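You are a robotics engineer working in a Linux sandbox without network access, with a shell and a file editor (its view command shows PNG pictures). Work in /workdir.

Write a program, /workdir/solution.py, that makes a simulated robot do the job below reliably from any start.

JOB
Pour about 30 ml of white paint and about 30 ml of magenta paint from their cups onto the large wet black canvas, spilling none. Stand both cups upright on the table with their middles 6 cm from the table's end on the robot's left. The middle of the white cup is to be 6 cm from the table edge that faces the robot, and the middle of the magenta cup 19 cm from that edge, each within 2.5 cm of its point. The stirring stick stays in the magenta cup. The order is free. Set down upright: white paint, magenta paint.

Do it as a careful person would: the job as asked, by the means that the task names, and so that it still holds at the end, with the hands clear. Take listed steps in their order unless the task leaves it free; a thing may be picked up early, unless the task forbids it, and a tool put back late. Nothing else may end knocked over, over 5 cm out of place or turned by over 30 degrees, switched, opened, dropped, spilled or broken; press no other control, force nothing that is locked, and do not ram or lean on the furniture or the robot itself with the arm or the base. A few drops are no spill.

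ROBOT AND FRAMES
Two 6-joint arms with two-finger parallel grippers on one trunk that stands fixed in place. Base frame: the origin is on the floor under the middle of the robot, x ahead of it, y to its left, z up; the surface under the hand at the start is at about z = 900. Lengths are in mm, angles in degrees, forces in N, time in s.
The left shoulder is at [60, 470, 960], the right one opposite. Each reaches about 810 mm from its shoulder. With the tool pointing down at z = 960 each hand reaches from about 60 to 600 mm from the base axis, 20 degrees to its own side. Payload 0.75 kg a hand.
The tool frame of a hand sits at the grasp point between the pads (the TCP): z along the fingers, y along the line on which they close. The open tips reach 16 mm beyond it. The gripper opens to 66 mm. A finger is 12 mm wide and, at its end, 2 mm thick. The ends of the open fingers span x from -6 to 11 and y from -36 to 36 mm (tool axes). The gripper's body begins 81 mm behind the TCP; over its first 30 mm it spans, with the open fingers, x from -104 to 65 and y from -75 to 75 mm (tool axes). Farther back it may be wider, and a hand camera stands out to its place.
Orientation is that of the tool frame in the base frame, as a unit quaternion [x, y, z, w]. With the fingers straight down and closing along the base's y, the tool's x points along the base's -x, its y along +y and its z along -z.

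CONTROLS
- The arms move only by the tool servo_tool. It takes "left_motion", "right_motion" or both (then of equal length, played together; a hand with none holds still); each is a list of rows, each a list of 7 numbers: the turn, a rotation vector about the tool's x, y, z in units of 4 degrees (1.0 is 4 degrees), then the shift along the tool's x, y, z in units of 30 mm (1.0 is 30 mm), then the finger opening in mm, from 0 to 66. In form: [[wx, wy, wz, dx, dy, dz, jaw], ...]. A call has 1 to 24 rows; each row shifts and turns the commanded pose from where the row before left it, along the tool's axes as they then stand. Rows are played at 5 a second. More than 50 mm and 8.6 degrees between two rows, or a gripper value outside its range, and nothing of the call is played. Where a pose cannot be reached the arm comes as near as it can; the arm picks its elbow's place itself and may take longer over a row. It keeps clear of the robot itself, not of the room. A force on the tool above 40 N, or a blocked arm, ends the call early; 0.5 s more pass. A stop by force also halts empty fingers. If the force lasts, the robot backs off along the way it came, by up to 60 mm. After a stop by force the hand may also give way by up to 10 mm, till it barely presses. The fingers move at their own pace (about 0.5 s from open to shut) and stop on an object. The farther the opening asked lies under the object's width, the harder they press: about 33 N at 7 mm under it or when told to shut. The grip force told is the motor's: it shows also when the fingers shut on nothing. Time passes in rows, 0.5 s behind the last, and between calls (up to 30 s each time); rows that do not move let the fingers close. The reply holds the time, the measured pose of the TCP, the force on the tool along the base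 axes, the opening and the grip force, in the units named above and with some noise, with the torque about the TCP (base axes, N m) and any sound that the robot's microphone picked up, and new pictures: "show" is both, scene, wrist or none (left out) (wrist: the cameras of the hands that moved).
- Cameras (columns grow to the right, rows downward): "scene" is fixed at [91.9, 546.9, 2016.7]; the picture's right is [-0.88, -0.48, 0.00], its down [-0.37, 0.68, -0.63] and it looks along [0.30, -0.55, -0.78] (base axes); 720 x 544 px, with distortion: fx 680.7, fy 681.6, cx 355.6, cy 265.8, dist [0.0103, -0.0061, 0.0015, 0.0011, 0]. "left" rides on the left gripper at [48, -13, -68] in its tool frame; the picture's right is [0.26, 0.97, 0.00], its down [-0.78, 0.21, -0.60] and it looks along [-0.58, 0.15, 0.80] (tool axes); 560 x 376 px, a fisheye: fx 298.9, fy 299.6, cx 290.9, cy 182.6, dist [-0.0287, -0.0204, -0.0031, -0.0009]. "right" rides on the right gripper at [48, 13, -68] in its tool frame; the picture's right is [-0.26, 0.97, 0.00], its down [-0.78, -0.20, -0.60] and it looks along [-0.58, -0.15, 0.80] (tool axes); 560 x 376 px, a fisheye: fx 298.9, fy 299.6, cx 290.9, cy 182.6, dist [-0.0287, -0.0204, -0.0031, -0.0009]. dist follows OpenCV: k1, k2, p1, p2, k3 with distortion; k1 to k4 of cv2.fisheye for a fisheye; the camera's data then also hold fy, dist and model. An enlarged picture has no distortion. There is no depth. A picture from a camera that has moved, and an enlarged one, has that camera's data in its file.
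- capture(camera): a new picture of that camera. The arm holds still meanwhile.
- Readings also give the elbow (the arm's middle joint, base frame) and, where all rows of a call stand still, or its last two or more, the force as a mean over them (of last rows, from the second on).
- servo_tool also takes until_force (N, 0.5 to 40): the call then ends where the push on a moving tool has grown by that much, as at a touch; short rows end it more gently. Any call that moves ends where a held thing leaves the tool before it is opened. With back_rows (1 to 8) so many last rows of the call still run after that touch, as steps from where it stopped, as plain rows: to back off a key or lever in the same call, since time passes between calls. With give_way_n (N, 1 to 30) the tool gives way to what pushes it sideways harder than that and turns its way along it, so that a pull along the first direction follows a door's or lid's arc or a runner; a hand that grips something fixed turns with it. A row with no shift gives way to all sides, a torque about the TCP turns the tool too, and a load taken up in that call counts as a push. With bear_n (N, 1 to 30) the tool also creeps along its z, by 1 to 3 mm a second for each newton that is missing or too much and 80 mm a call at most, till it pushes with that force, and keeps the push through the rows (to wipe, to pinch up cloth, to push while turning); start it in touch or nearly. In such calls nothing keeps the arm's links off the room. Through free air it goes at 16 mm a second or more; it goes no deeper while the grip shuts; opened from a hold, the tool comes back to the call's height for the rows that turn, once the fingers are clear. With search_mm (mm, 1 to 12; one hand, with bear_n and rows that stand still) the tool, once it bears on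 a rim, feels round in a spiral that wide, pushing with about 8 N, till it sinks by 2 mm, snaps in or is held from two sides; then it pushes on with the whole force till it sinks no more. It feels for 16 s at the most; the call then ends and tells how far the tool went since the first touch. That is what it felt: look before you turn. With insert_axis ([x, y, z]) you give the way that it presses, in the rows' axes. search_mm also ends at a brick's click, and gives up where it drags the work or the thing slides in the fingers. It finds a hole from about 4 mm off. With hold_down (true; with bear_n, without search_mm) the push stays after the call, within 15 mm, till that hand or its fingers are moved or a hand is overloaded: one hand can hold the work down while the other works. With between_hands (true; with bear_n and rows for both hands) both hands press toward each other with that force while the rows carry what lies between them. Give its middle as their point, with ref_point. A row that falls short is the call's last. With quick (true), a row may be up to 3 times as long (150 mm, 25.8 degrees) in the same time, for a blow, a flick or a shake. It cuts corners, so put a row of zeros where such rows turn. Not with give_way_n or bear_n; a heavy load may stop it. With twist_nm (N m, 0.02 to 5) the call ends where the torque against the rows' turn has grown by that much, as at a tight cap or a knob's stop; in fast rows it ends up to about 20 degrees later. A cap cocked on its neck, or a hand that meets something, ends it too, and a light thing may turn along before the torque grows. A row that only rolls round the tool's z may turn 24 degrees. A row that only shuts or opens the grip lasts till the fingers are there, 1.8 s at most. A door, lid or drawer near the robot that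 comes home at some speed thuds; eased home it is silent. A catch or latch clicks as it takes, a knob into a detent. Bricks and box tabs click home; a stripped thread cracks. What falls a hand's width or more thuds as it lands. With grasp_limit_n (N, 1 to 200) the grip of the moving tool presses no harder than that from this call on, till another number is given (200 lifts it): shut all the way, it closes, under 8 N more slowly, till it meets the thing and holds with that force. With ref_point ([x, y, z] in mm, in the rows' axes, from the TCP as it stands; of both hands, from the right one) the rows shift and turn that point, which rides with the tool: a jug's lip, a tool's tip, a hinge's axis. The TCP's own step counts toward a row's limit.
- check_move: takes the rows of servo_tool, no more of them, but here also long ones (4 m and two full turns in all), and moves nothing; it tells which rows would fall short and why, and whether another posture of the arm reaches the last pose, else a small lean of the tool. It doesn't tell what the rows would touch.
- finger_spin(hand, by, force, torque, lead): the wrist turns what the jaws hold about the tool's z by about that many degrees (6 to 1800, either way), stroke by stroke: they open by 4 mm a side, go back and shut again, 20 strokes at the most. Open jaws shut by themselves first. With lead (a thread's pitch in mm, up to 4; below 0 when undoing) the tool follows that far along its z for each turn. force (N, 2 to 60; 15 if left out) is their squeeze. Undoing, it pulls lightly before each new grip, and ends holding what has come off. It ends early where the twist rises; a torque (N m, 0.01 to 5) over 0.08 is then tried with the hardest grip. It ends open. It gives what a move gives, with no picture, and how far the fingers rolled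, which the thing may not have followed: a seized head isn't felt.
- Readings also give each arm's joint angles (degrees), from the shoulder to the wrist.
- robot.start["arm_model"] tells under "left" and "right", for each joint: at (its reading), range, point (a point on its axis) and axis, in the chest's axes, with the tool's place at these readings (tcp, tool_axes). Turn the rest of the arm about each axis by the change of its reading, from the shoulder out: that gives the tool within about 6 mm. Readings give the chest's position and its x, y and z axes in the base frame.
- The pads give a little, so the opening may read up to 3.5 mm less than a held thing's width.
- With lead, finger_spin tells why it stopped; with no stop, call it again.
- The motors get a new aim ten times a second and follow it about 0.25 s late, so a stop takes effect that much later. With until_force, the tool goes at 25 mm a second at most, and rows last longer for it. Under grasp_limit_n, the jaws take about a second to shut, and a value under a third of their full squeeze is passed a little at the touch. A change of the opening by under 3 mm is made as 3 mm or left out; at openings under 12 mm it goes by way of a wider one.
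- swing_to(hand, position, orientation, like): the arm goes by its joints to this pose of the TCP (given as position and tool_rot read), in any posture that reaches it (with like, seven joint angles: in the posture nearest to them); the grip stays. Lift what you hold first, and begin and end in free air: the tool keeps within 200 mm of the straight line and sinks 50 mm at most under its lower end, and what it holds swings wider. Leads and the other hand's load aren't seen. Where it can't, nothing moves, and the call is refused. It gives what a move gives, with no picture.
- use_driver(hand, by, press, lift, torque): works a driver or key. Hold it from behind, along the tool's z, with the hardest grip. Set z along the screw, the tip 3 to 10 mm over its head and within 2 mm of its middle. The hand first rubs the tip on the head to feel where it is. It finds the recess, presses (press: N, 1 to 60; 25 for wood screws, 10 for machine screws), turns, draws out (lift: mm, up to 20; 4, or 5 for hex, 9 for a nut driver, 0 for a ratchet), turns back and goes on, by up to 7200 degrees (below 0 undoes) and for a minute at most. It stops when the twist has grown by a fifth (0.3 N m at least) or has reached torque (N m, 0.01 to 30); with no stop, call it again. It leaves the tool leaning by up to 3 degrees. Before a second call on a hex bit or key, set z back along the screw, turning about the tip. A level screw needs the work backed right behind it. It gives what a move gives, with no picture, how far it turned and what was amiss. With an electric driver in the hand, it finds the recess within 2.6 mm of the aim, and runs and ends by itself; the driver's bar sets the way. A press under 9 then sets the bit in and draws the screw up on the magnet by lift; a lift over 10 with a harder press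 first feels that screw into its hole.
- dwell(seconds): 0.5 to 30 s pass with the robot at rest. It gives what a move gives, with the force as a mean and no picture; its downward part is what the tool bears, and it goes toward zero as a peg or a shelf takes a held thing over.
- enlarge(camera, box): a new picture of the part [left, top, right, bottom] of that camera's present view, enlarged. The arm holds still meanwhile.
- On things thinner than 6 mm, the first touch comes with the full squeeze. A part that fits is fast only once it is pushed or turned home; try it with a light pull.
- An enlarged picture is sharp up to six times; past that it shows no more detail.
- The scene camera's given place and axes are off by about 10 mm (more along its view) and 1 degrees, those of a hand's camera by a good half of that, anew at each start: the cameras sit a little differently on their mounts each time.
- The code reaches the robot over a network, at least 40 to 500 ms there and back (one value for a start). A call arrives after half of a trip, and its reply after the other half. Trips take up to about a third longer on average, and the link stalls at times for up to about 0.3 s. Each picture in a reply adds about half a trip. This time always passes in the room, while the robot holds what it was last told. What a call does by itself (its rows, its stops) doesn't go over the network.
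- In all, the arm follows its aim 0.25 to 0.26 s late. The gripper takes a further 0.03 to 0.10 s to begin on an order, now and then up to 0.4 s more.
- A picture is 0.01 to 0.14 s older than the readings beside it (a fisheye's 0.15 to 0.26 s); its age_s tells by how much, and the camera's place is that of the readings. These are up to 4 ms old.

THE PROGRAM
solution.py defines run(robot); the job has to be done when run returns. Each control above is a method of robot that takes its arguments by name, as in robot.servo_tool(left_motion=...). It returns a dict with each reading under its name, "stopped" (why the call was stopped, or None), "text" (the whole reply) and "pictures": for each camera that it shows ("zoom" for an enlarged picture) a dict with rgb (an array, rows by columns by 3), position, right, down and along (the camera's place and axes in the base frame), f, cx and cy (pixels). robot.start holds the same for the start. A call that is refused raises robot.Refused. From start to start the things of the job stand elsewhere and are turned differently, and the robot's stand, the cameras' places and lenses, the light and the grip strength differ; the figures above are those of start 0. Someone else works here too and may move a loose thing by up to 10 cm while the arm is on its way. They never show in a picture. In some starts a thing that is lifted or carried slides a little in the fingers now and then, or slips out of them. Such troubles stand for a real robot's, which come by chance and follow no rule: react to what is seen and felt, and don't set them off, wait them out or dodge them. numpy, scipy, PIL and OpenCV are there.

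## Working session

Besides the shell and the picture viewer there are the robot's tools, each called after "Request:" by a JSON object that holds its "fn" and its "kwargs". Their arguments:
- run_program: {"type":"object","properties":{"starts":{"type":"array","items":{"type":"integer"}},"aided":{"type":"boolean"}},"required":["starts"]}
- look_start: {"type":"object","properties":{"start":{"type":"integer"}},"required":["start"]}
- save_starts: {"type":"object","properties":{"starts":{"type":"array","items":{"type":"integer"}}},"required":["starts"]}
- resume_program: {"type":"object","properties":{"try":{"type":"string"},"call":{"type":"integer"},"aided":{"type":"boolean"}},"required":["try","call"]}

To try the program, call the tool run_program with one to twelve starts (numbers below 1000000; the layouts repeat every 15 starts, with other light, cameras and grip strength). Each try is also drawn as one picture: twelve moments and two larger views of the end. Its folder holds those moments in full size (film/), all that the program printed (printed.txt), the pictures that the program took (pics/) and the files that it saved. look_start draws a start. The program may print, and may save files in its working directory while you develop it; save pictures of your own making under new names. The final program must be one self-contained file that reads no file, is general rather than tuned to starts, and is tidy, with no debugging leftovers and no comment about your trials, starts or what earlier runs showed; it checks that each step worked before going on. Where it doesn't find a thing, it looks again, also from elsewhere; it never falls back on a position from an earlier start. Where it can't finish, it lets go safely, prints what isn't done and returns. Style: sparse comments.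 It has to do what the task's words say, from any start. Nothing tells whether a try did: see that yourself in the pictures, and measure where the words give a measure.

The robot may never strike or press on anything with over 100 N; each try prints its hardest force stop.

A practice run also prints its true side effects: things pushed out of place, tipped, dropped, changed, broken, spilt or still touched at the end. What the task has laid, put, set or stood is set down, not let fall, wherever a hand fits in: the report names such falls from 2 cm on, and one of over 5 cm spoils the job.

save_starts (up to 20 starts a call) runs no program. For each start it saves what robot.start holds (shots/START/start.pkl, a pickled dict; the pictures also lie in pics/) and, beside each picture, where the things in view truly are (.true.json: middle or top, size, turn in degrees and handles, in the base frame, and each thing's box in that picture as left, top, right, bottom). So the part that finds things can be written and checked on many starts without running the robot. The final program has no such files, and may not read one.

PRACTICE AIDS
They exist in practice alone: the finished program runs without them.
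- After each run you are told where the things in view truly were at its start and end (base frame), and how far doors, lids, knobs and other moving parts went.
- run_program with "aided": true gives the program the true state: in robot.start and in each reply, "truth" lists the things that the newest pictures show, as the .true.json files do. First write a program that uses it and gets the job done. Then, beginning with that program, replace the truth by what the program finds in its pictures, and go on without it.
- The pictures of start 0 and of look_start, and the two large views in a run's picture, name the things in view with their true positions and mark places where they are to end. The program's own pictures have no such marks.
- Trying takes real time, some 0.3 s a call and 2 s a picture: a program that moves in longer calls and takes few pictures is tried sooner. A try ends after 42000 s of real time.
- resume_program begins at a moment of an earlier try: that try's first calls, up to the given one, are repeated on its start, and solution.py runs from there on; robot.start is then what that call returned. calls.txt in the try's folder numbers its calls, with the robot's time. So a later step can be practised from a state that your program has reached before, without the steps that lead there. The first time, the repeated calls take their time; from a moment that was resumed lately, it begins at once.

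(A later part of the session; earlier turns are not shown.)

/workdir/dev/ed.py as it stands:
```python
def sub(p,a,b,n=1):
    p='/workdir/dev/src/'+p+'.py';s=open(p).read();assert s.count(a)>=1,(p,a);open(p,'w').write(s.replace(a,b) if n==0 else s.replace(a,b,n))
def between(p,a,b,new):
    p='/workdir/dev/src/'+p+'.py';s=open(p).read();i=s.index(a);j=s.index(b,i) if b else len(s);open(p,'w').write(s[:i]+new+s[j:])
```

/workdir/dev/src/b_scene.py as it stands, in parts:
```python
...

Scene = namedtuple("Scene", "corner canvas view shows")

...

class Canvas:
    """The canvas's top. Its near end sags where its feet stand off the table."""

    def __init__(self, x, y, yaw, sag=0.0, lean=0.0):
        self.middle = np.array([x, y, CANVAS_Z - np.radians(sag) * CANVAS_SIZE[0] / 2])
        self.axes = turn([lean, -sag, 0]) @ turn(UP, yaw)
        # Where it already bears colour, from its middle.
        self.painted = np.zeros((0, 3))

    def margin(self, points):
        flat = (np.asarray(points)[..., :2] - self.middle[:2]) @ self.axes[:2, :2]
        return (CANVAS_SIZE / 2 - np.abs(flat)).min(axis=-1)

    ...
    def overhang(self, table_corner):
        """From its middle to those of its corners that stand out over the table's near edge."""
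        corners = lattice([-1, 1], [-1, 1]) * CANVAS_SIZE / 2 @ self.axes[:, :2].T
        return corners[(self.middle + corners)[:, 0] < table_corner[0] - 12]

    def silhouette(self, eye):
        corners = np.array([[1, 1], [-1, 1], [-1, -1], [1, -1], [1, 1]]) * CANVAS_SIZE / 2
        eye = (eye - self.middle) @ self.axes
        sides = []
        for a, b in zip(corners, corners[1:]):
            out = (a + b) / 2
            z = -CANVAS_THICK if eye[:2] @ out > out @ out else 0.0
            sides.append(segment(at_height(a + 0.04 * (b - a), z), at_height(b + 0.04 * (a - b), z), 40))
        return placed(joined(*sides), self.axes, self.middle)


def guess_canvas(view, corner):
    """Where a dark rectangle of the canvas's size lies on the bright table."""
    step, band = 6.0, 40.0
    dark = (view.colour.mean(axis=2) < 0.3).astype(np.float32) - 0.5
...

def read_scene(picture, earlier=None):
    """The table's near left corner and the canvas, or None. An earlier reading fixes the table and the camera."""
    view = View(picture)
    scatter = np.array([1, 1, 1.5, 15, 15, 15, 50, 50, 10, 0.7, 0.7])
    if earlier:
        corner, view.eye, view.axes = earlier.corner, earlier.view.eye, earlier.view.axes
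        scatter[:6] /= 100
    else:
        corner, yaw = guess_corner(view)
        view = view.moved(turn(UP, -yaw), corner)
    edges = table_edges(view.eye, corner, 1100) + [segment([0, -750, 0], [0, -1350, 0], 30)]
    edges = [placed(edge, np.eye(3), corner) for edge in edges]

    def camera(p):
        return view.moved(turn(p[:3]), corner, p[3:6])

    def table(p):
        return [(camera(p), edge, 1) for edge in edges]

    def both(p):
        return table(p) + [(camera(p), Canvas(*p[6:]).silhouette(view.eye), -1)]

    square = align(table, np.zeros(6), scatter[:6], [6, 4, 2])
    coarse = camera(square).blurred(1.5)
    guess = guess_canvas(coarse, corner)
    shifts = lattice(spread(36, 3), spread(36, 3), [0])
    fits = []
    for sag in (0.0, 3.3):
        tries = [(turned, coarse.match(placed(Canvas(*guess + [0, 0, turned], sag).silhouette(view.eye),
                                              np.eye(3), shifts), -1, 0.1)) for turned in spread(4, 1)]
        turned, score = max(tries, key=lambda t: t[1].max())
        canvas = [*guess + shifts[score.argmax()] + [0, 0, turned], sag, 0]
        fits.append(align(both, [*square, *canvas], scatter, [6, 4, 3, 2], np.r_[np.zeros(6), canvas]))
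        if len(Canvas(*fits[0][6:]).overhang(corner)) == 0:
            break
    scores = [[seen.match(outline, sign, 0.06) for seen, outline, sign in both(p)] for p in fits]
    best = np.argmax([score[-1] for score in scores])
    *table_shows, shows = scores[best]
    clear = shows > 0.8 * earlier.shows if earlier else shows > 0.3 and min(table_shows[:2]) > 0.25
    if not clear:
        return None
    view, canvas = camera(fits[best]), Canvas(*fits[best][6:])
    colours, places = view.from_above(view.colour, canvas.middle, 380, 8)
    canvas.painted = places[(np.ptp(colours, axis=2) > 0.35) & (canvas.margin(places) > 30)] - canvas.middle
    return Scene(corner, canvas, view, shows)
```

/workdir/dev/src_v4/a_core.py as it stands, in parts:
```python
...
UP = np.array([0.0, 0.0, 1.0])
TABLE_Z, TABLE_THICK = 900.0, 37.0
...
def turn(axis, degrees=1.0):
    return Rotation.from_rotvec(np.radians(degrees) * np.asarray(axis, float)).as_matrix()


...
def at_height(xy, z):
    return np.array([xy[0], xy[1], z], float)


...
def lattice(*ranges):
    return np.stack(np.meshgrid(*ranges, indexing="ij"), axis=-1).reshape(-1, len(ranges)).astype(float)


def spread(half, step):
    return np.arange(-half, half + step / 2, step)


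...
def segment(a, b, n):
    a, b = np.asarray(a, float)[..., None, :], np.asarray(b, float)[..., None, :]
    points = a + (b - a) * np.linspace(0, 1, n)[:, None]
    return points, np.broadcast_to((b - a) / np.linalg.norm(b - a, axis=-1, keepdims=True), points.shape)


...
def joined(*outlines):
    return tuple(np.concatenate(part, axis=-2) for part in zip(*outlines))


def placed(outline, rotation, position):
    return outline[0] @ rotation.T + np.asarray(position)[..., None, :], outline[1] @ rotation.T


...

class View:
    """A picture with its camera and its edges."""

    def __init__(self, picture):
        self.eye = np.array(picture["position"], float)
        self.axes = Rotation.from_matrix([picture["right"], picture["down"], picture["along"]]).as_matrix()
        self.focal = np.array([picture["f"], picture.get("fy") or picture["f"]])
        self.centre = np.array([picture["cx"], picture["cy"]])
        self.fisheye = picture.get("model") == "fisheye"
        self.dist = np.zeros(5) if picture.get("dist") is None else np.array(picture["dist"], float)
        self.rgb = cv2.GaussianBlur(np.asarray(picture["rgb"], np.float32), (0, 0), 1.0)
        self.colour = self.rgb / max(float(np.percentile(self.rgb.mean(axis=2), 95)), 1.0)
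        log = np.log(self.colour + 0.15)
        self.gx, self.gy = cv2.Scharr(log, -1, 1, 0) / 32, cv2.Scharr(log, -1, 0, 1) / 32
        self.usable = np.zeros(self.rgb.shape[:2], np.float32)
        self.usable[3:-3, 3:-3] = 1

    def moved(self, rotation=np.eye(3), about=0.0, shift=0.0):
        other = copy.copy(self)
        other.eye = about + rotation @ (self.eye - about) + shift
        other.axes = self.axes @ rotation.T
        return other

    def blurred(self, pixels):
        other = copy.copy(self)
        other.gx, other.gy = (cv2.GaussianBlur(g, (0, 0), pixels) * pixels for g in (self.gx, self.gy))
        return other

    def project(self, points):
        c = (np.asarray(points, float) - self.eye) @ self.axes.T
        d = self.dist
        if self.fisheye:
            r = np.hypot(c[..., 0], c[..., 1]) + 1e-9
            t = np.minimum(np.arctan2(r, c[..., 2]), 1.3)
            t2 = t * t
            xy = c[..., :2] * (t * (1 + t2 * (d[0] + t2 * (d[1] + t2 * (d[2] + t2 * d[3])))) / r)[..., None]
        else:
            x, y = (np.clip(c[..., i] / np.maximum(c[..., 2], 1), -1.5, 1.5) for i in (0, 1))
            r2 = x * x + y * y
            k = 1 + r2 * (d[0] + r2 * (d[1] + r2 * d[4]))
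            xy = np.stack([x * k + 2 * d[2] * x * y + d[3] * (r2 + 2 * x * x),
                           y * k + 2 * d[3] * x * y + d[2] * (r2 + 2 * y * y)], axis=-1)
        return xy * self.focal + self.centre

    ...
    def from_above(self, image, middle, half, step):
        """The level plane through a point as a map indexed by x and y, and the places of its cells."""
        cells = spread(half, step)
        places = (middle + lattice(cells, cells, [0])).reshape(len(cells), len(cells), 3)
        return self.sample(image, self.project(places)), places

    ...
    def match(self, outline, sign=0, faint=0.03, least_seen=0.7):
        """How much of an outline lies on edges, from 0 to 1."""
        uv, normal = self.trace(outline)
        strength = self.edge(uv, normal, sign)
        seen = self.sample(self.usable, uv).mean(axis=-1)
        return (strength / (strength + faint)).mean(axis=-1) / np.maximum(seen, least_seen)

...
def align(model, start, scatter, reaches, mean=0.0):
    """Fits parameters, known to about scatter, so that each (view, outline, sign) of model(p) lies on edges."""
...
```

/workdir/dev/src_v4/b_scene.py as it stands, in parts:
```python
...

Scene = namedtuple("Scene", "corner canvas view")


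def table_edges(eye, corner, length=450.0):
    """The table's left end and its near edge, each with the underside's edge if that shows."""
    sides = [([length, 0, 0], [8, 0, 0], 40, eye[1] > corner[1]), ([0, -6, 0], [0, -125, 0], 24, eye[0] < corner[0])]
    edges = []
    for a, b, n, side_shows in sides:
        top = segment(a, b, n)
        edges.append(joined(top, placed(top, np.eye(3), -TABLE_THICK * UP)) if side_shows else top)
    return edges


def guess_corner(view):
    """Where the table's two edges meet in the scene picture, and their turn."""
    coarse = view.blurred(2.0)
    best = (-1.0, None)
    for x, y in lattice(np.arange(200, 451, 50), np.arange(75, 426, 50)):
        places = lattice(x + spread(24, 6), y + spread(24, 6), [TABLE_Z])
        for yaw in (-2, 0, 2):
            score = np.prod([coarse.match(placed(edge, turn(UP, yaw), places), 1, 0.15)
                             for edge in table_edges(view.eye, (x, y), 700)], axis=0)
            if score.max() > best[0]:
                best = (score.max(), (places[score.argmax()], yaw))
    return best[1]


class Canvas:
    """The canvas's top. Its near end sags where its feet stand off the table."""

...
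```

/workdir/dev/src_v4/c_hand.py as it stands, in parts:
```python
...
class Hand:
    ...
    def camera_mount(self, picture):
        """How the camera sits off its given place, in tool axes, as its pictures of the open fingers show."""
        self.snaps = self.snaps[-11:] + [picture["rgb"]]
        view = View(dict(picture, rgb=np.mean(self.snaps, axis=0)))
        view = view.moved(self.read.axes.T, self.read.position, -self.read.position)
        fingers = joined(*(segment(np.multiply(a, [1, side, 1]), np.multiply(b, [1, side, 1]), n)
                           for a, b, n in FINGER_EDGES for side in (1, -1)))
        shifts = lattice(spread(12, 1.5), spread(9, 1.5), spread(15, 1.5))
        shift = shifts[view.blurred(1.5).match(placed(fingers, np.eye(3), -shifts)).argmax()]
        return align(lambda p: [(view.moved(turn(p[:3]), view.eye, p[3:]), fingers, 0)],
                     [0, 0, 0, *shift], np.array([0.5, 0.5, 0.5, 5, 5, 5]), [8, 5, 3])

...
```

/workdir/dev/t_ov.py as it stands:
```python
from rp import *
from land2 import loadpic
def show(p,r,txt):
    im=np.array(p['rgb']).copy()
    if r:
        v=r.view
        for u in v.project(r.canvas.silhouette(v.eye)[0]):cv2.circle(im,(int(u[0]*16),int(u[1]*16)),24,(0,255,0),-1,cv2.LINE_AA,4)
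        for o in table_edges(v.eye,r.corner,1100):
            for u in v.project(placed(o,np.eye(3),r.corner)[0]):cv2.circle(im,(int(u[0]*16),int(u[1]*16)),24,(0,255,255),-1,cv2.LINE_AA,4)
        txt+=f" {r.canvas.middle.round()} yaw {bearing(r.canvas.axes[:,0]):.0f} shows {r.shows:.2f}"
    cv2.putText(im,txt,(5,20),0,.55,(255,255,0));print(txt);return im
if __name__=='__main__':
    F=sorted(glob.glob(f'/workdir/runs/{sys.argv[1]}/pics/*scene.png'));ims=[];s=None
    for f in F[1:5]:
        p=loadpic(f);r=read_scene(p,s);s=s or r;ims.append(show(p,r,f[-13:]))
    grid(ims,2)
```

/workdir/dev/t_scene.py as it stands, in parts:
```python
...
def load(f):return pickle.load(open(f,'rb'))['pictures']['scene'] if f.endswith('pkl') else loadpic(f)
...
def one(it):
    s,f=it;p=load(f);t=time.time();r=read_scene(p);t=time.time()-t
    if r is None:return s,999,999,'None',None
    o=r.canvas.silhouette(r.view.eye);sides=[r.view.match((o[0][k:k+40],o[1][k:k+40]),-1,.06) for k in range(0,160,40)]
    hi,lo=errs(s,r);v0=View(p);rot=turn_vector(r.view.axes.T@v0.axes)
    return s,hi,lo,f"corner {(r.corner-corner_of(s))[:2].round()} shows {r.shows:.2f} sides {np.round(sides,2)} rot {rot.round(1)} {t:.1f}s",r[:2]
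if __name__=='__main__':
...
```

View /tmp/a.png

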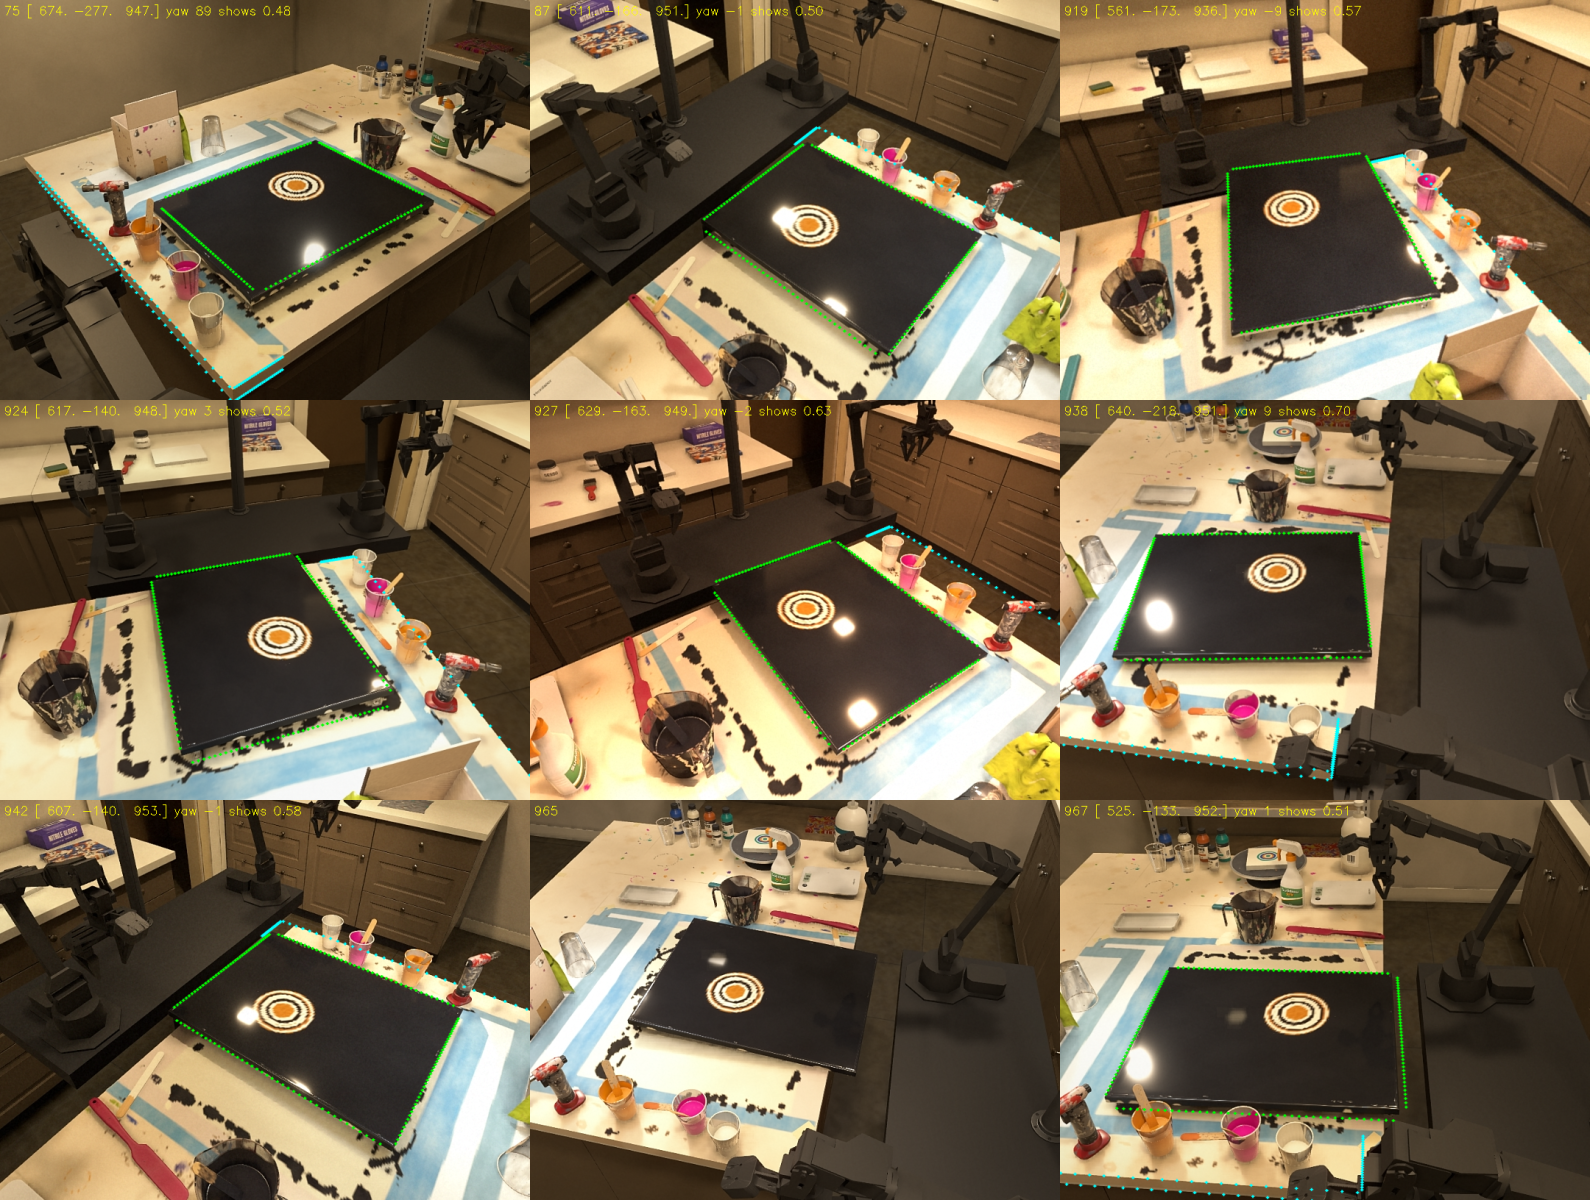

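```bash
cd /workdir/dev; cp -r src src_v5; grep -n "table_edges" src/*.py | cut -c1-170; python - <<'EOF'
from ed import *
sub('a_core','''        log = np.log(self.colour + 0.15)
        self.gx, self.gy = cv2.Scharr(log, -1, 1, 0) / 32, cv2.Scharr(log, -1, 0, 1) / 32
''','''        self.gx, self.gy = slopes(np.log(self.colour + 0.15))
''')
sub('a_core','''class View:
''','''def slopes(image):
    return cv2.Scharr(image, -1, 1, 0) / 32, cv2.Scharr(image, -1, 0, 1) / 32


class View:
''')
sub('a_core','''    def project(self, points):''','''    def stark(self):
        """The same view with only the edges between bright and dark."""
        other = copy.copy(self)
        other.gx, other.gy = slopes(1.5 * np.clip(self.colour.max(axis=2), 0.3, 0.85))
        return other

    def project(self, points):''')
between('b_scene','Scene = namedtuple','class Canvas','''Scene = namedtuple("Scene", "corner canvas view")


def table_edges(eye, corner, stretches=((450, 40), (125, 24))):
    """The table's left end and its near edge, each with the underside's edge if that shows."""
    (end, end_points), (near, near_points) = stretches
    tops = segment([end, 0, 0], [8, 0, 0], end_points), segment([0, -6, 0], [0, -near, 0], near_points)
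    return [joined(top, placed(top, np.eye(3), -TABLE_THICK * UP)) if side_shows else top
            for top, side_shows in zip(tops, (eye[1] > corner[1], eye[0] < corner[0]))]


def whole_edges(eye, corner, skews):
    return [placed(edge, turn(UP, skew), at_height(corner, TABLE_Z))
            for edge, skew in zip(table_edges(eye, corner, ((1150, 60), (1400, 100))), skews)]


def guess_table(view):
    """Where the table's two edges meet in the scene picture, and how far each seems turned."""
    coarse, corner, skews = view.stark().blurred(1.5), np.array([330.0, 250.0]), np.zeros(2)
    for edge in (0, 1, 0, 1):
        shifts, turns = spread(210, 3)[:, None] * np.eye(3)[1 - edge], spread(4, 0.25)
        scores = np.array([coarse.match(placed(whole_edges(view.eye, corner, [skew] * 2)[edge], np.eye(3), shifts),
                                        1, 0.15, 1) for skew in turns])
        i, j = np.unravel_index(scores.argmax(), scores.shape)
        corner, skews[edge] = corner + shifts[j, :2], turns[i]
    return np.r_[corner, skews]


''')
between('b_scene','def read_scene',None,'''def read_scene(picture, earlier=None):
    """The table's near left corner and the canvas, or None. An earlier reading fixes the table and the camera.

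    The fit is of the camera's turn and shift, the corner, the skew of the table's edges, and the canvas.
    """
    view = View(picture)
    scatter = np.array([0.7, 0.7, 0.7, 10, 10, 12, 200, 200, 0.05, 0.05, 50, 50, 10, 0.7, 0.7])
    if earlier:
        view.eye, view.axes, scatter[:10] = earlier.view.eye, earlier.view.axes, 0.001
    start = np.r_[np.zeros(6), [*earlier.corner[:2], 0, 0] if earlier else guess_table(view)]
    mean = np.r_[start[:8], 0, 0]

    def camera(p):
        return view.moved(turn(p[:3]), view.eye, p[3:6])

    def table(p):
        return [(camera(p), edge, 1) for edge in whole_edges(view.eye, p[6:8], p[8:10])]

    def both(p):
        return table(p) + [(camera(p), Canvas(*p[10:]).silhouette(view.eye), -1)]

    square = align(table, start, scatter[:10], [3, 3, 2], mean)
    coarse, corner = camera(square).blurred(1.5), at_height(square[6:8], TABLE_Z)
    guess = guess_canvas(coarse, corner)
    shifts = lattice(spread(36, 3), spread(36, 3), [0])
    fits = []
    for sag in (0.0, 3.3):
        tries = [(turned, coarse.match(placed(Canvas(*guess + [0, 0, turned], sag).silhouette(view.eye),
                                              np.eye(3), shifts), -1, 0.1)) for turned in spread(4, 1)]
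        turned, score = max(tries, key=lambda t: t[1].max())
        canvas = [*guess + shifts[score.argmax()] + [0, 0, turned], sag, 0]
        fits.append(align(both, [*square, *canvas], scatter, [6, 4, 3, 2], np.r_[mean, canvas]))
        if len(Canvas(*fits[0][10:]).overhang(corner)) == 0:
            break
    best = max(fits, key=lambda p: Canvas(*p[10:]).shows(camera(p)).sum())
    view, canvas = camera(best), Canvas(*best[10:])
    read_scene.last = [seen.stark().match(edge, 1, 0.06, 0.1) for seen, edge, _ in table(best)], best
    colours, places = view.from_above(view.colour, canvas.middle, 380, 8)
    canvas.painted = places[(np.ptp(colours, axis=2) > 0.35) & (canvas.margin(places) > 30)] - canvas.middle
    return Scene(at_height(best[6:8], TABLE_Z), canvas, view)


''')
sub('b_scene','''        return placed(joined(*sides), self.axes, self.middle)
''','''        return placed(joined(*sides), self.axes, self.middle)

    def shows(self, view):
        """How well each of its four sides lies on edges."""
        return view.match([part.reshape(4, -1, 3) for part in self.silhouette(view.eye)], -1, 0.06)
''')
EOF
sed -i 's/table_edges(v.eye,r.corner,1100)/whole_edges(v.eye,r.corner,[0,0])/; s/v.project(placed(o,np.eye(3),r.corner)\[0\])/v.project(o[0])/; s/shows {r.shows:.2f}/{r.canvas.shows(v).round(1)}/' t_ov.py
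sed -i 's/shows {r.shows:.2f} sides/table {np.round(read_scene.last[0],1)} sides/; s/,r\[:2\]$/,(sides,read_scene.last,(r.corner-corner_of(s))[:2])/' t_scene.py; time python t_scene.py
```

```text
src/b_scene.py:6:def table_edges(eye, corner, length=450.0):
src/b_scene.py:24:                             for edge in table_edges(view.eye, (x, y), 700)], axis=0)
src/b_scene.py:90:    edges = table_edges(view.eye, corner, 1100) + [segment([0, -750, 0], [0, -1350, 0], 30)]
src/d_cups.py:44:    edges = [placed(edge, np.eye(3), corner) for edge in table_edges(eye, corner)]
src/d_cups.py:84:            + [(view, placed(edge, np.eye(3), corner), 1) for edge in table_edges(view.eye, corner)])multiprocessing.pool.RemoteTraceback: 
"""
Traceback (most recent call last):
  File "/workdir/dev/t_scene.py", line 17, in one
    s,f=it;p=load(f);t=time.time();r=read_scene(p);t=time.time()-t
                                     ~~~~~~~~~~^^^
  File "<string>", line 307, in read_scene
  File "<string>", line 237, in guess_table
  File "<string>", line 180, in match
  File "<string>", line 173, in edge
ValueError: operands could not be broadcast together with shapes (141,60) (141,60,1) 
"""

The above exception was the direct cause of the following exception:

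Traceback (most recent call last):
  File "/workdir/dev/t_scene.py", line 28, in <module>
    with mp.Pool(2) as p:R=p.map(one,I,1)
                           ~~~~~^^^^^^^^^
ValueError: operands could not be broadcast together with shapes (141,60) (141,60,1) 

real	0m3.785s
user	0m5.687s
sys	0m0.786s
```

```bash
cd /workdir/dev; python - <<'EOF'
from ed import *
sub('a_core','slopes(1.5 * np.clip(self.colour.max(axis=2), 0.3, 0.85))','slopes(np.dstack([1.5 * np.clip(self.colour.max(axis=2), 0.3, 0.85)] * 3))')
EOF
time python t_scene.py
```

```text
917 L2 +29 -6 corner [-13.  30.] table [0.2 0. ] sides [0.2 0.7 0.7 0.1] rot [0.2 0.2 1. ] 1.3s
947 L2 +27 1 corner [53.  4.] table [0.4 0. ] sides [0.7 0.3 0.7 0.6] rot [ 0.4 -0.4  0.4] 1.8s
78 L3 +24 1 corner [22. 11.] table [0.  0.4] sides [0.7 0.4 0.7 0.4] rot [ 0.1  0.  -0.6] 1.6s
919 L4 +23 -5 corner [34. 20.] table [0.  0.2] sides [0.6 0.3 0.7 0.7] rot [-0.2 -0.3 -0.6] 1.6s
9 L9 +22 -4 corner [ 5. 13.] table [0. 0.] sides [0.7 0.5 0.7 0.6] rot [ 0.5  0.6 -0.6] 1.6s
3 L3 +20 12 corner [-7.  8.] table [0. 0.] sides [0.6 0.2 0.6 0.7] rot [-0.4 -0.  -0.9] 1.9s
900 L0 +19 -1 corner [32. 13.] table [0.4 0.4] sides [0.9 0.8 0.3 0.2] rot [-0.1  0.4  0.3] 1.4s
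903 L3 +19 0 corner [17. 19.] table [0.  0.1] sides [0.7 0.4 0.7 0.4] rot [ 0.5 -0.4  0.4] 1.7s
935 L5 +1 -19 corner [-14.  -1.] table [0. 0.] sides [0.7 0.8 0.4 0.6] rot [ 1.2 -0.4  0.8] 1.9s
5 L5 +6 -19 corner [-4. 11.] table [0.2 0.3] sides [0.7 0.8 0.3 0.3] rot [-0.4  0.2 -0.9] 1.6s
34 L4 +18 -3 corner [15. 18.] table [0. 0.] sides [0.5 0.5 0.6 0.5] rot [-0.4 -0.8 -0.3] 1.7s
945 L0 +18 -3 corner [-7.  5.] table [0.4 0. ] sides [0.8 0.8 0.4 0.1] rot [ 0.4 -0.4  0.3] 1.4s
967 L7 +17 -17 corner [-13.  -1.] table [0.3 0. ] sides [0.4 0.  0.9 0.8] rot [ 0.1 -0.7  0.6] 2.2s
18 L3 +17 10 corner [-4. 10.] table [0.1 0. ] sides [0.6 0.2 0.6 0.7] rot [0.3 0.1 0.4] 1.9s
124 median 8.0 90% 17.0 >25: 2
real	1m44.837s
user	3m16.213s
sys	0m7.794s
```

```bash
cd /workdir/dev; python t_scene.py 917 9 75 967 >/dev/null; python - <<'EOF'
import pickle,numpy as np
np.set_printoptions(precision=2,suppress=True,linewidth=200)
R=pickle.load(open('/tmp/scene_res.pkl','rb'))
P=np.array([r[4][1][1] for r in R]);print('rms',np.sqrt((P[:,[0,1,2,3,4,5,8,9]]**2).mean(0)))
print('table',np.percentile([r[4][1][0] for r in R],[5,25,50,75,95],axis=0).T)
print('corner',np.percentile(np.abs([r[4][2] for r in R]),[50,90,100],axis=0).T)
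print('sides sorted pct',np.percentile(np.sort([r[4][0] for r in R],axis=1),[0,2,10,50],axis=0))
EOF
```

```text
rms [0.38 0.45 0.49 0.25 0.32 7.15 0.   0.  ]
table [[0.   0.01 0.13 0.38 0.56]
 [0.   0.01 0.11 0.3  0.61]]
corner [[10.42 23.28 53.01]
 [ 8.62 23.   34.96]]
sides sorted pct [[0.   0.24 0.53 0.62]
 [0.03 0.31 0.55 0.65]
 [0.11 0.41 0.61 0.69]
 [0.37 0.6  0.72 0.79]]
```

View /tmp/a.png

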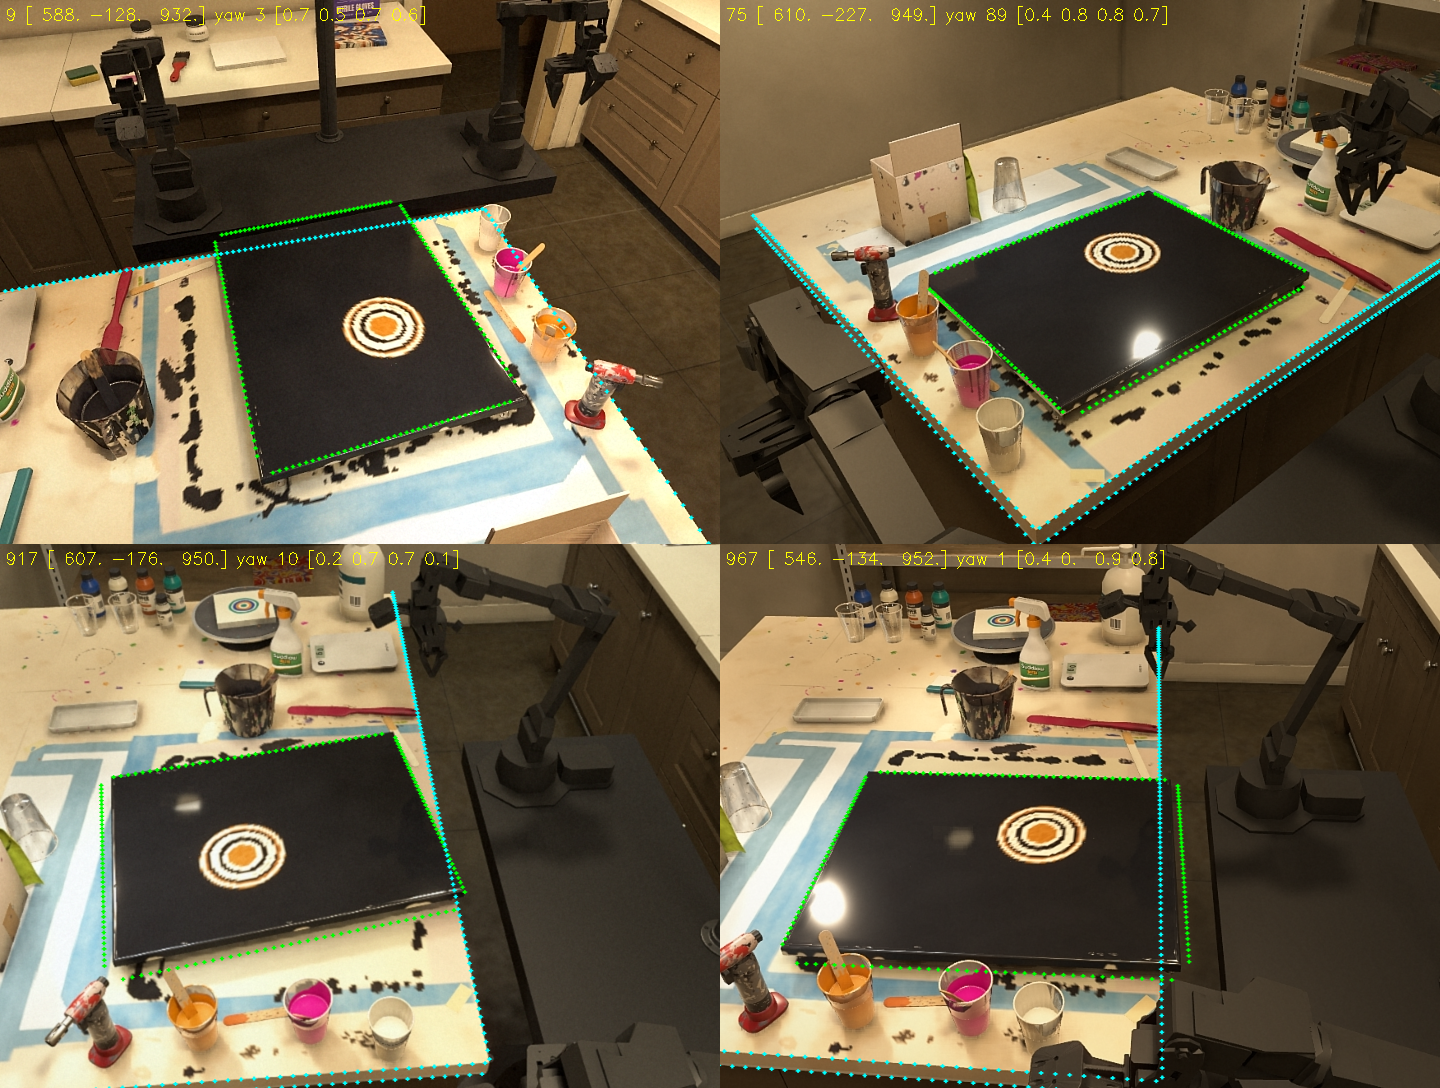

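```bash
cd /workdir/dev; python - <<'EOF'
from ed import *
sub('b_scene','''def read_scene(''','''def slide_canvas(view, corner, guess, sag, scales):
    """Moves a guessed canvas onto edges, and the camera from or toward the corner. Gives its shift and the canvas."""
    shifts, tries = lattice(spread(36, 3), spread(36, 3), [0]), []
    for scale, turned in lattice(scales, spread(4, 1)):
        canvas = np.r_[corner[:2] + scale * (guess[:2] - corner[:2]), guess[2] + turned]
        back = (scale - 1) * (view.eye - corner)
        score = view.moved(shift=back).match(placed(Canvas(*canvas, sag).silhouette(view.eye), np.eye(3), shifts), -1, 0.1)
        tries.append((score.max() - 20 * (scale - 1) ** 2, back, np.r_[canvas + shifts[score.argmax()], sag, 0]))
    return max(tries, key=lambda t: t[0])[1:]


def read_scene(''')
between('b_scene','    guess = guess_canvas(coarse','        if len(Canvas','''    guess, fits = guess_canvas(coarse, corner), []
    for sag in (0.0, 3.3):
        back, canvas = slide_canvas(coarse, corner, guess, sag, [1] if earlier else 1 + spread(0.04, 0.02))
        start = np.r_[square[:3], square[3:6] + back, square[6:], canvas]
        fits.append(align(both, start, scatter, [5, 4, 3, 2], np.r_[mean, canvas]))
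''')
sub('b_scene','seen.stark().match(edge, 1, 0.06, 0.1)','seen.stark().blurred(2.0).match(edge, 1, 0.15, 0.1)')
EOF
time python t_scene.py; cat > t_st.py <<'EOF'
import pickle,numpy as np
np.set_printoptions(precision=2,suppress=True,linewidth=200)
R=pickle.load(open('/tmp/scene_res.pkl','rb'));R=[r for r in R if r[4]]
print('table',np.percentile([r[4][1][0] for r in R],[0,2,10,50],axis=0).T)
print('corner',np.percentile(np.abs([r[4][2] for r in R]),[50,90,100],axis=0).T)
print('sides sorted pct',np.percentile(np.sort([r[4][0] for r in R],axis=1),[0,2,10,50],axis=0))
EOF
python t_st.py
```

```text
947 L2 +27 1 corner [52.  5.] table [0.4 0. ] sides [0.7 0.3 0.7 0.6] rot [ 0.5 -0.3  0.4] 3.3s
78 L3 +24 1 corner [22. 11.] table [0.1 0.3] sides [0.7 0.4 0.7 0.4] rot [ 0.1  0.1 -0.6] 3.2s
919 L4 +23 -5 corner [34. 20.] table [0.1 0.3] sides [0.6 0.3 0.7 0.7] rot [-0.2 -0.3 -0.6] 3.4s
957 L12 +22 -4 corner [ 10. -64.] table [0.1 0. ] sides [0.7 0.8 0.3 0.7] rot [-0.3 -0.   0.2] 3.3s
950 L5 +12 -22 corner [-22.   8.] table [0.2 0. ] sides [0.7 0.8 0.6 0.4] rot [-0.   0.6 -0.2] 3.1s
9 L9 +22 -4 corner [ 5. 13.] table [0. 0.] sides [0.7 0.5 0.7 0.6] rot [ 0.5  0.6 -0.6] 3.1s
3 L3 +21 12 corner [-7.  8.] table [0.2 0. ] sides [0.6 0.2 0.6 0.7] rot [-0.4 -0.  -0.9] 3.7s
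934 L4 +19 -19 corner [9. 6.] table [0.2 0.1] sides [0.7 0.1 0.7 0.6] rot [ 0.8  0.2 -0.1] 3.5s
963 L3 +19 0 corner [18. 20.] table [0.4 0.3] sides [0.6 0.3 0.5 0.7] rot [0.1 0.5 0.5] 3.8s
903 L3 +19 0 corner [17. 19.] table [0.1 0.2] sides [0.7 0.4 0.7 0.4] rot [ 0.6 -0.4  0.4] 3.1s
935 L5 +2 -19 corner [-15.  -2.] table [0.  0.2] sides [0.7 0.8 0.3 0.6] rot [ 1.2 -0.4  0.8] 3.3s
916 L1 +17 -7 corner [26. 16.] table [0.4 0.3] sides [0.6 0.5 0.6 0.3] rot [ 0.1  0.2 -0.5] 2.2s
18 L3 +17 10 corner [-3. 10.] table [0.2 0.1] sides [0.6 0.2 0.6 0.7] rot [0.3 0.1 0.4] 3.5s
5 L5 +8 -17 corner [-9. 13.] table [0.2 0.3] sides [0.7 0.8 0.3 0.5] rot [-0.4  0.3 -0.8] 3.2s
124 median 7.0 90% 17.0 >25: 1
table [[0.   0.   0.01 0.23]
 [0.   0.   0.   0.2 ]]
corner [[ 9.48 24.27 52.31]
 [ 9.48 22.56 63.96]]
sides sorted pct [[0.03 0.35 0.55 0.64]
 [0.04 0.4  0.56 0.66]
 [0.17 0.5  0.62 0.69]
 [0.43 0.62 0.71 0.79]]
real	3m0.886s
user	5m24.649s
sys	0m24.340s
```

```bash
cd /workdir/dev; python - <<'EOF'
from ed import *
between('b_scene','    view, canvas = camera(best)',None,'''    fitted, canvas = camera(best), Canvas(*best[10:])
    table_shows = min(fitted.match(edge, 1, 0.06, 0.1) for _, edge, _ in table(best))
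    read_scene.last = [fitted.match(edge, 1, 0.06, 0.1) for _, edge, _ in table(best)], best
    colours, places = fitted.from_above(view.colour, canvas.middle, 380, 8)
    canvas.painted = places[(np.ptp(colours, axis=2) > 0.35) & (canvas.margin(places) > 30)] - canvas.middle
    return Scene(at_height(best[6:8], TABLE_Z), canvas, fitted)


''')
EOF
python t_scene.py | tail -4; python t_st.py; python t_scene.py 957 947 934 950 78 3 >/dev/null
```

```text
916 L1 +17 -7 corner [26. 16.] table [0.6 0.5] sides [0.6 0.5 0.6 0.3] rot [ 0.1  0.2 -0.5] 2.1s
18 L3 +17 10 corner [-3. 10.] table [0.8 0.5] sides [0.6 0.2 0.6 0.7] rot [0.3 0.1 0.4] 3.8s
5 L5 +8 -17 corner [-9. 13.] table [0.6 0.5] sides [0.7 0.8 0.3 0.5] rot [-0.4  0.3 -0.8] 3.5s
124 median 7.0 90% 17.0 >25: 1
table [[0.35 0.48 0.54 0.63]
 [0.2  0.31 0.45 0.54]]
corner [[ 9.48 24.27 52.31]
 [ 9.48 22.56 63.96]]
sides sorted pct [[0.03 0.35 0.55 0.64]
 [0.04 0.4  0.56 0.66]
 [0.17 0.5  0.62 0.69]
 [0.43 0.62 0.71 0.79]]
```

View /tmp/a.png

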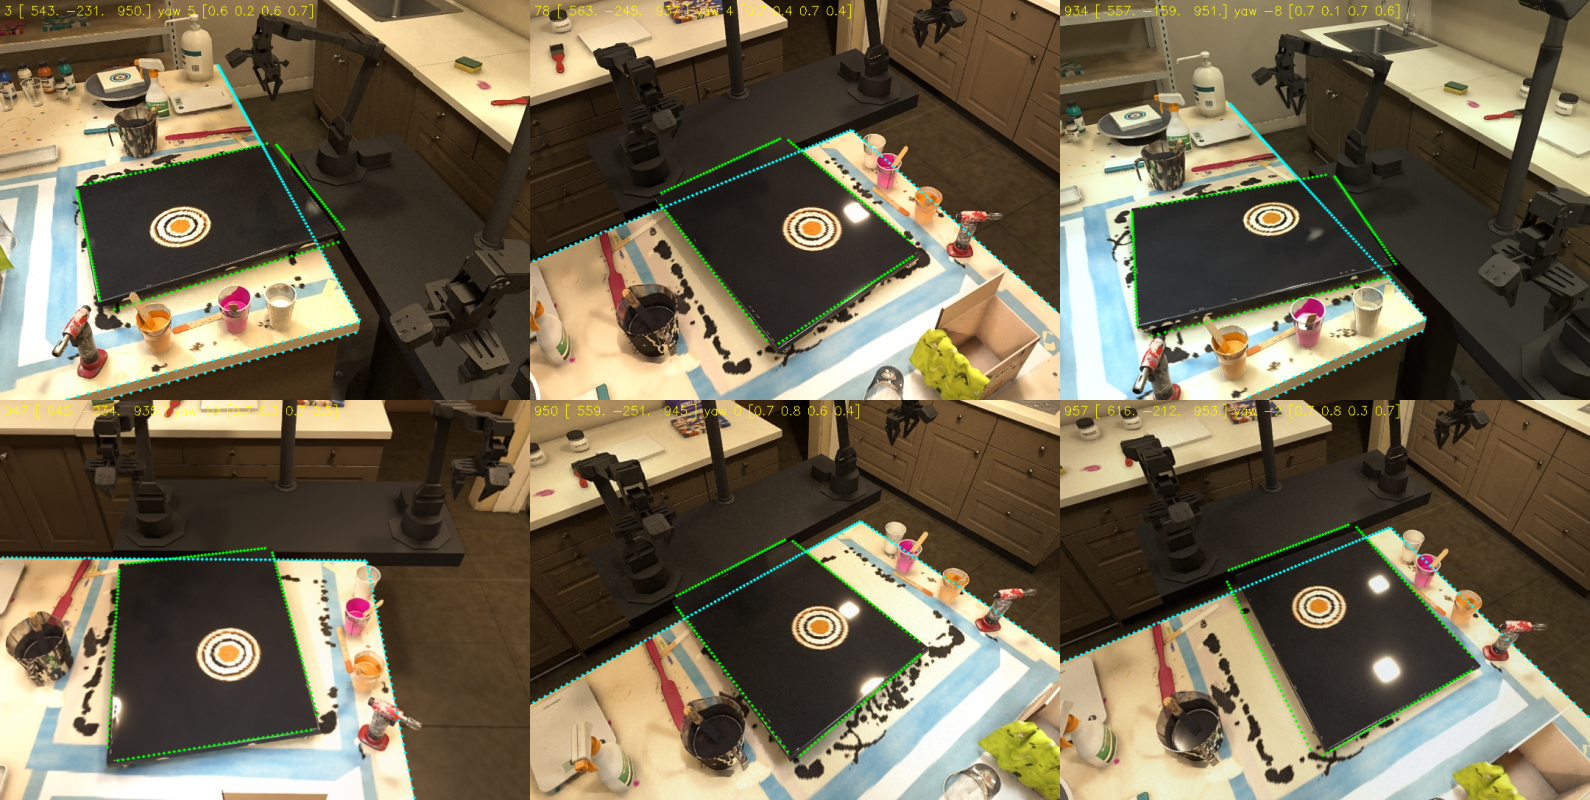

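```bash
cd /workdir/dev; cp src/b_scene.py /tmp/b0.py; python - <<'EOF'
from ed import *
sub('b_scene','''    view = View(picture)
    scatter''','''    view = View(picture).stark()
    scatter''')
sub('b_scene','view.stark().blurred(1.5)','view.blurred(1.5)')
EOF
python t_scene.py | sed -n '1,6p;$p'; python t_st.py; cp src/b_scene.py /tmp/b1.py; cp src/a_core.py /tmp/a1.py
python - <<'EOF'
from ed import *
sub('a_core','slopes(np.dstack([1.5 * np.clip(self.colour.max(axis=2), 0.3, 0.85)] * 3))','slopes(np.log(np.dstack([np.clip(self.colour.max(axis=2), 0.25, 0.8)] * 3)))')
EOF
python t_scene.py | sed -n '1,6p;$p'; python t_st.py
```

```text
63 L3 +-7 -30 corner [-31.   8.] table [0.8 0.5] sides [0.7 0.  0.8 0.2] rot [-0.  -0.3 -0.1] 2.0s
934 L4 +20 -20 corner [ 9. 10.] table [0.7 0.5] sides [0.6 0.  0.6 0.6] rot [ 1.   0.1 -0.2] 3.5s
75 L0 +20 -6 corner [-31. -11.] table [0.5 0.7] sides [0.7 0.7 0.8 0.6] rot [0.3 1.3 0.4] 2.4s
967 L7 +20 -20 corner [-24.  -1.] table [0.5 0.3] sides [0.4 0.  0.8 0.8] rot [ 0.2 -0.4  0.3] 3.5s
3 L3 +20 9 corner [-10.   9.] table [0.7 0.5] sides [0.6 0.  0.6 0.6] rot [-0.2  0.  -0.9] 3.3s
77 L2 +-7 -19 corner [-20.  16.] table [0.8 0.5] sides [0.7 0.  0.7 0.5] rot [-0.4  0.1  0.1] 2.2s
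124 median 6.0 90% 13.0 >25: 1
table [[0.28 0.45 0.49 0.59]
 [0.16 0.26 0.42 0.51]]
corner [[ 7.99 20.38 36.48]
 [ 8.34 19.55 32.4 ]]
sides sorted pct [[0.   0.22 0.38 0.57]
 [0.   0.25 0.47 0.61]
 [0.   0.39 0.57 0.65]
 [0.08 0.58 0.68 0.78]]
77 L2 +-11 -22 corner [-28.  17.] table [0.8 0.5] sides [0.8 0.  0.7 0.6] rot [-0.4  0.2  0.2] 2.0s
5 L5 +9 -19 corner [-4. 12.] table [0.6 0.5] sides [0.7 0.4 0.3 0.6] rot [-0.3  0.3 -0.9] 3.0s
75 L0 +19 -7 corner [-29. -12.] table [0.5 0.8] sides [0.7 0.8 0.8 0.7] rot [0.3 1.2 0.4] 2.3s
9 L9 +19 -7 corner [-2. 10.] table [0.5 0.5] sides [0.7 0.  0.8 0.7] rot [ 0.3  0.8 -0.4] 3.2s
976 L1 +18 -5 corner [23.  6.] table [0.6 0.5] sides [0.5 0.1 0.9 0.7] rot [ 0.7 -0.5  0.3] 3.7s
934 L4 +18 -17 corner [8. 8.] table [0.7 0.5] sides [0.7 0.  0.7 0.7] rot [ 1.   0.1 -0.1] 3.5s
124 median 8.0 90% 15.0 >25: 0
table [[0.25 0.44 0.5  0.59]
 [0.19 0.3  0.45 0.54]]
corner [[10.09 26.18 43.52]
 [ 9.74 22.39 38.62]]
sides sorted pct [[0.   0.22 0.55 0.62]
 [0.   0.4  0.58 0.69]
 [0.   0.5  0.63 0.72]
 [0.26 0.65 0.75 0.82]]
```

```bash
cd /workdir/dev; python land2.py 022 2>&1 | cut -c1-220; cp /tmp/a.png /tmp/land.png
```

```text
Traceback (most recent call last):
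  File "/workdir/dev/land2.py", line 29, in <module>
    for run in sorted(os.path.basename(p) for a in sys.argv[1:] for p in glob.glob(f'/workdir/runs/{a}*')):land(run,ims)
                                                                                                           ~~~~^^^^^^^^^
  File "/workdir/dev/land2.py", line 12, in land
    edges=[placed(x,np.eye(3),c0) for x in table_edges(v.eye,c0,1100)+[segment([0,-750,0],[0,-1350,0],30)]]
                                           ~~~~~~~~~~~^^^^^^^^^^^^^^^
  File "<string>", line 221, in table_edges
TypeError: cannot unpack non-iterable int object
```

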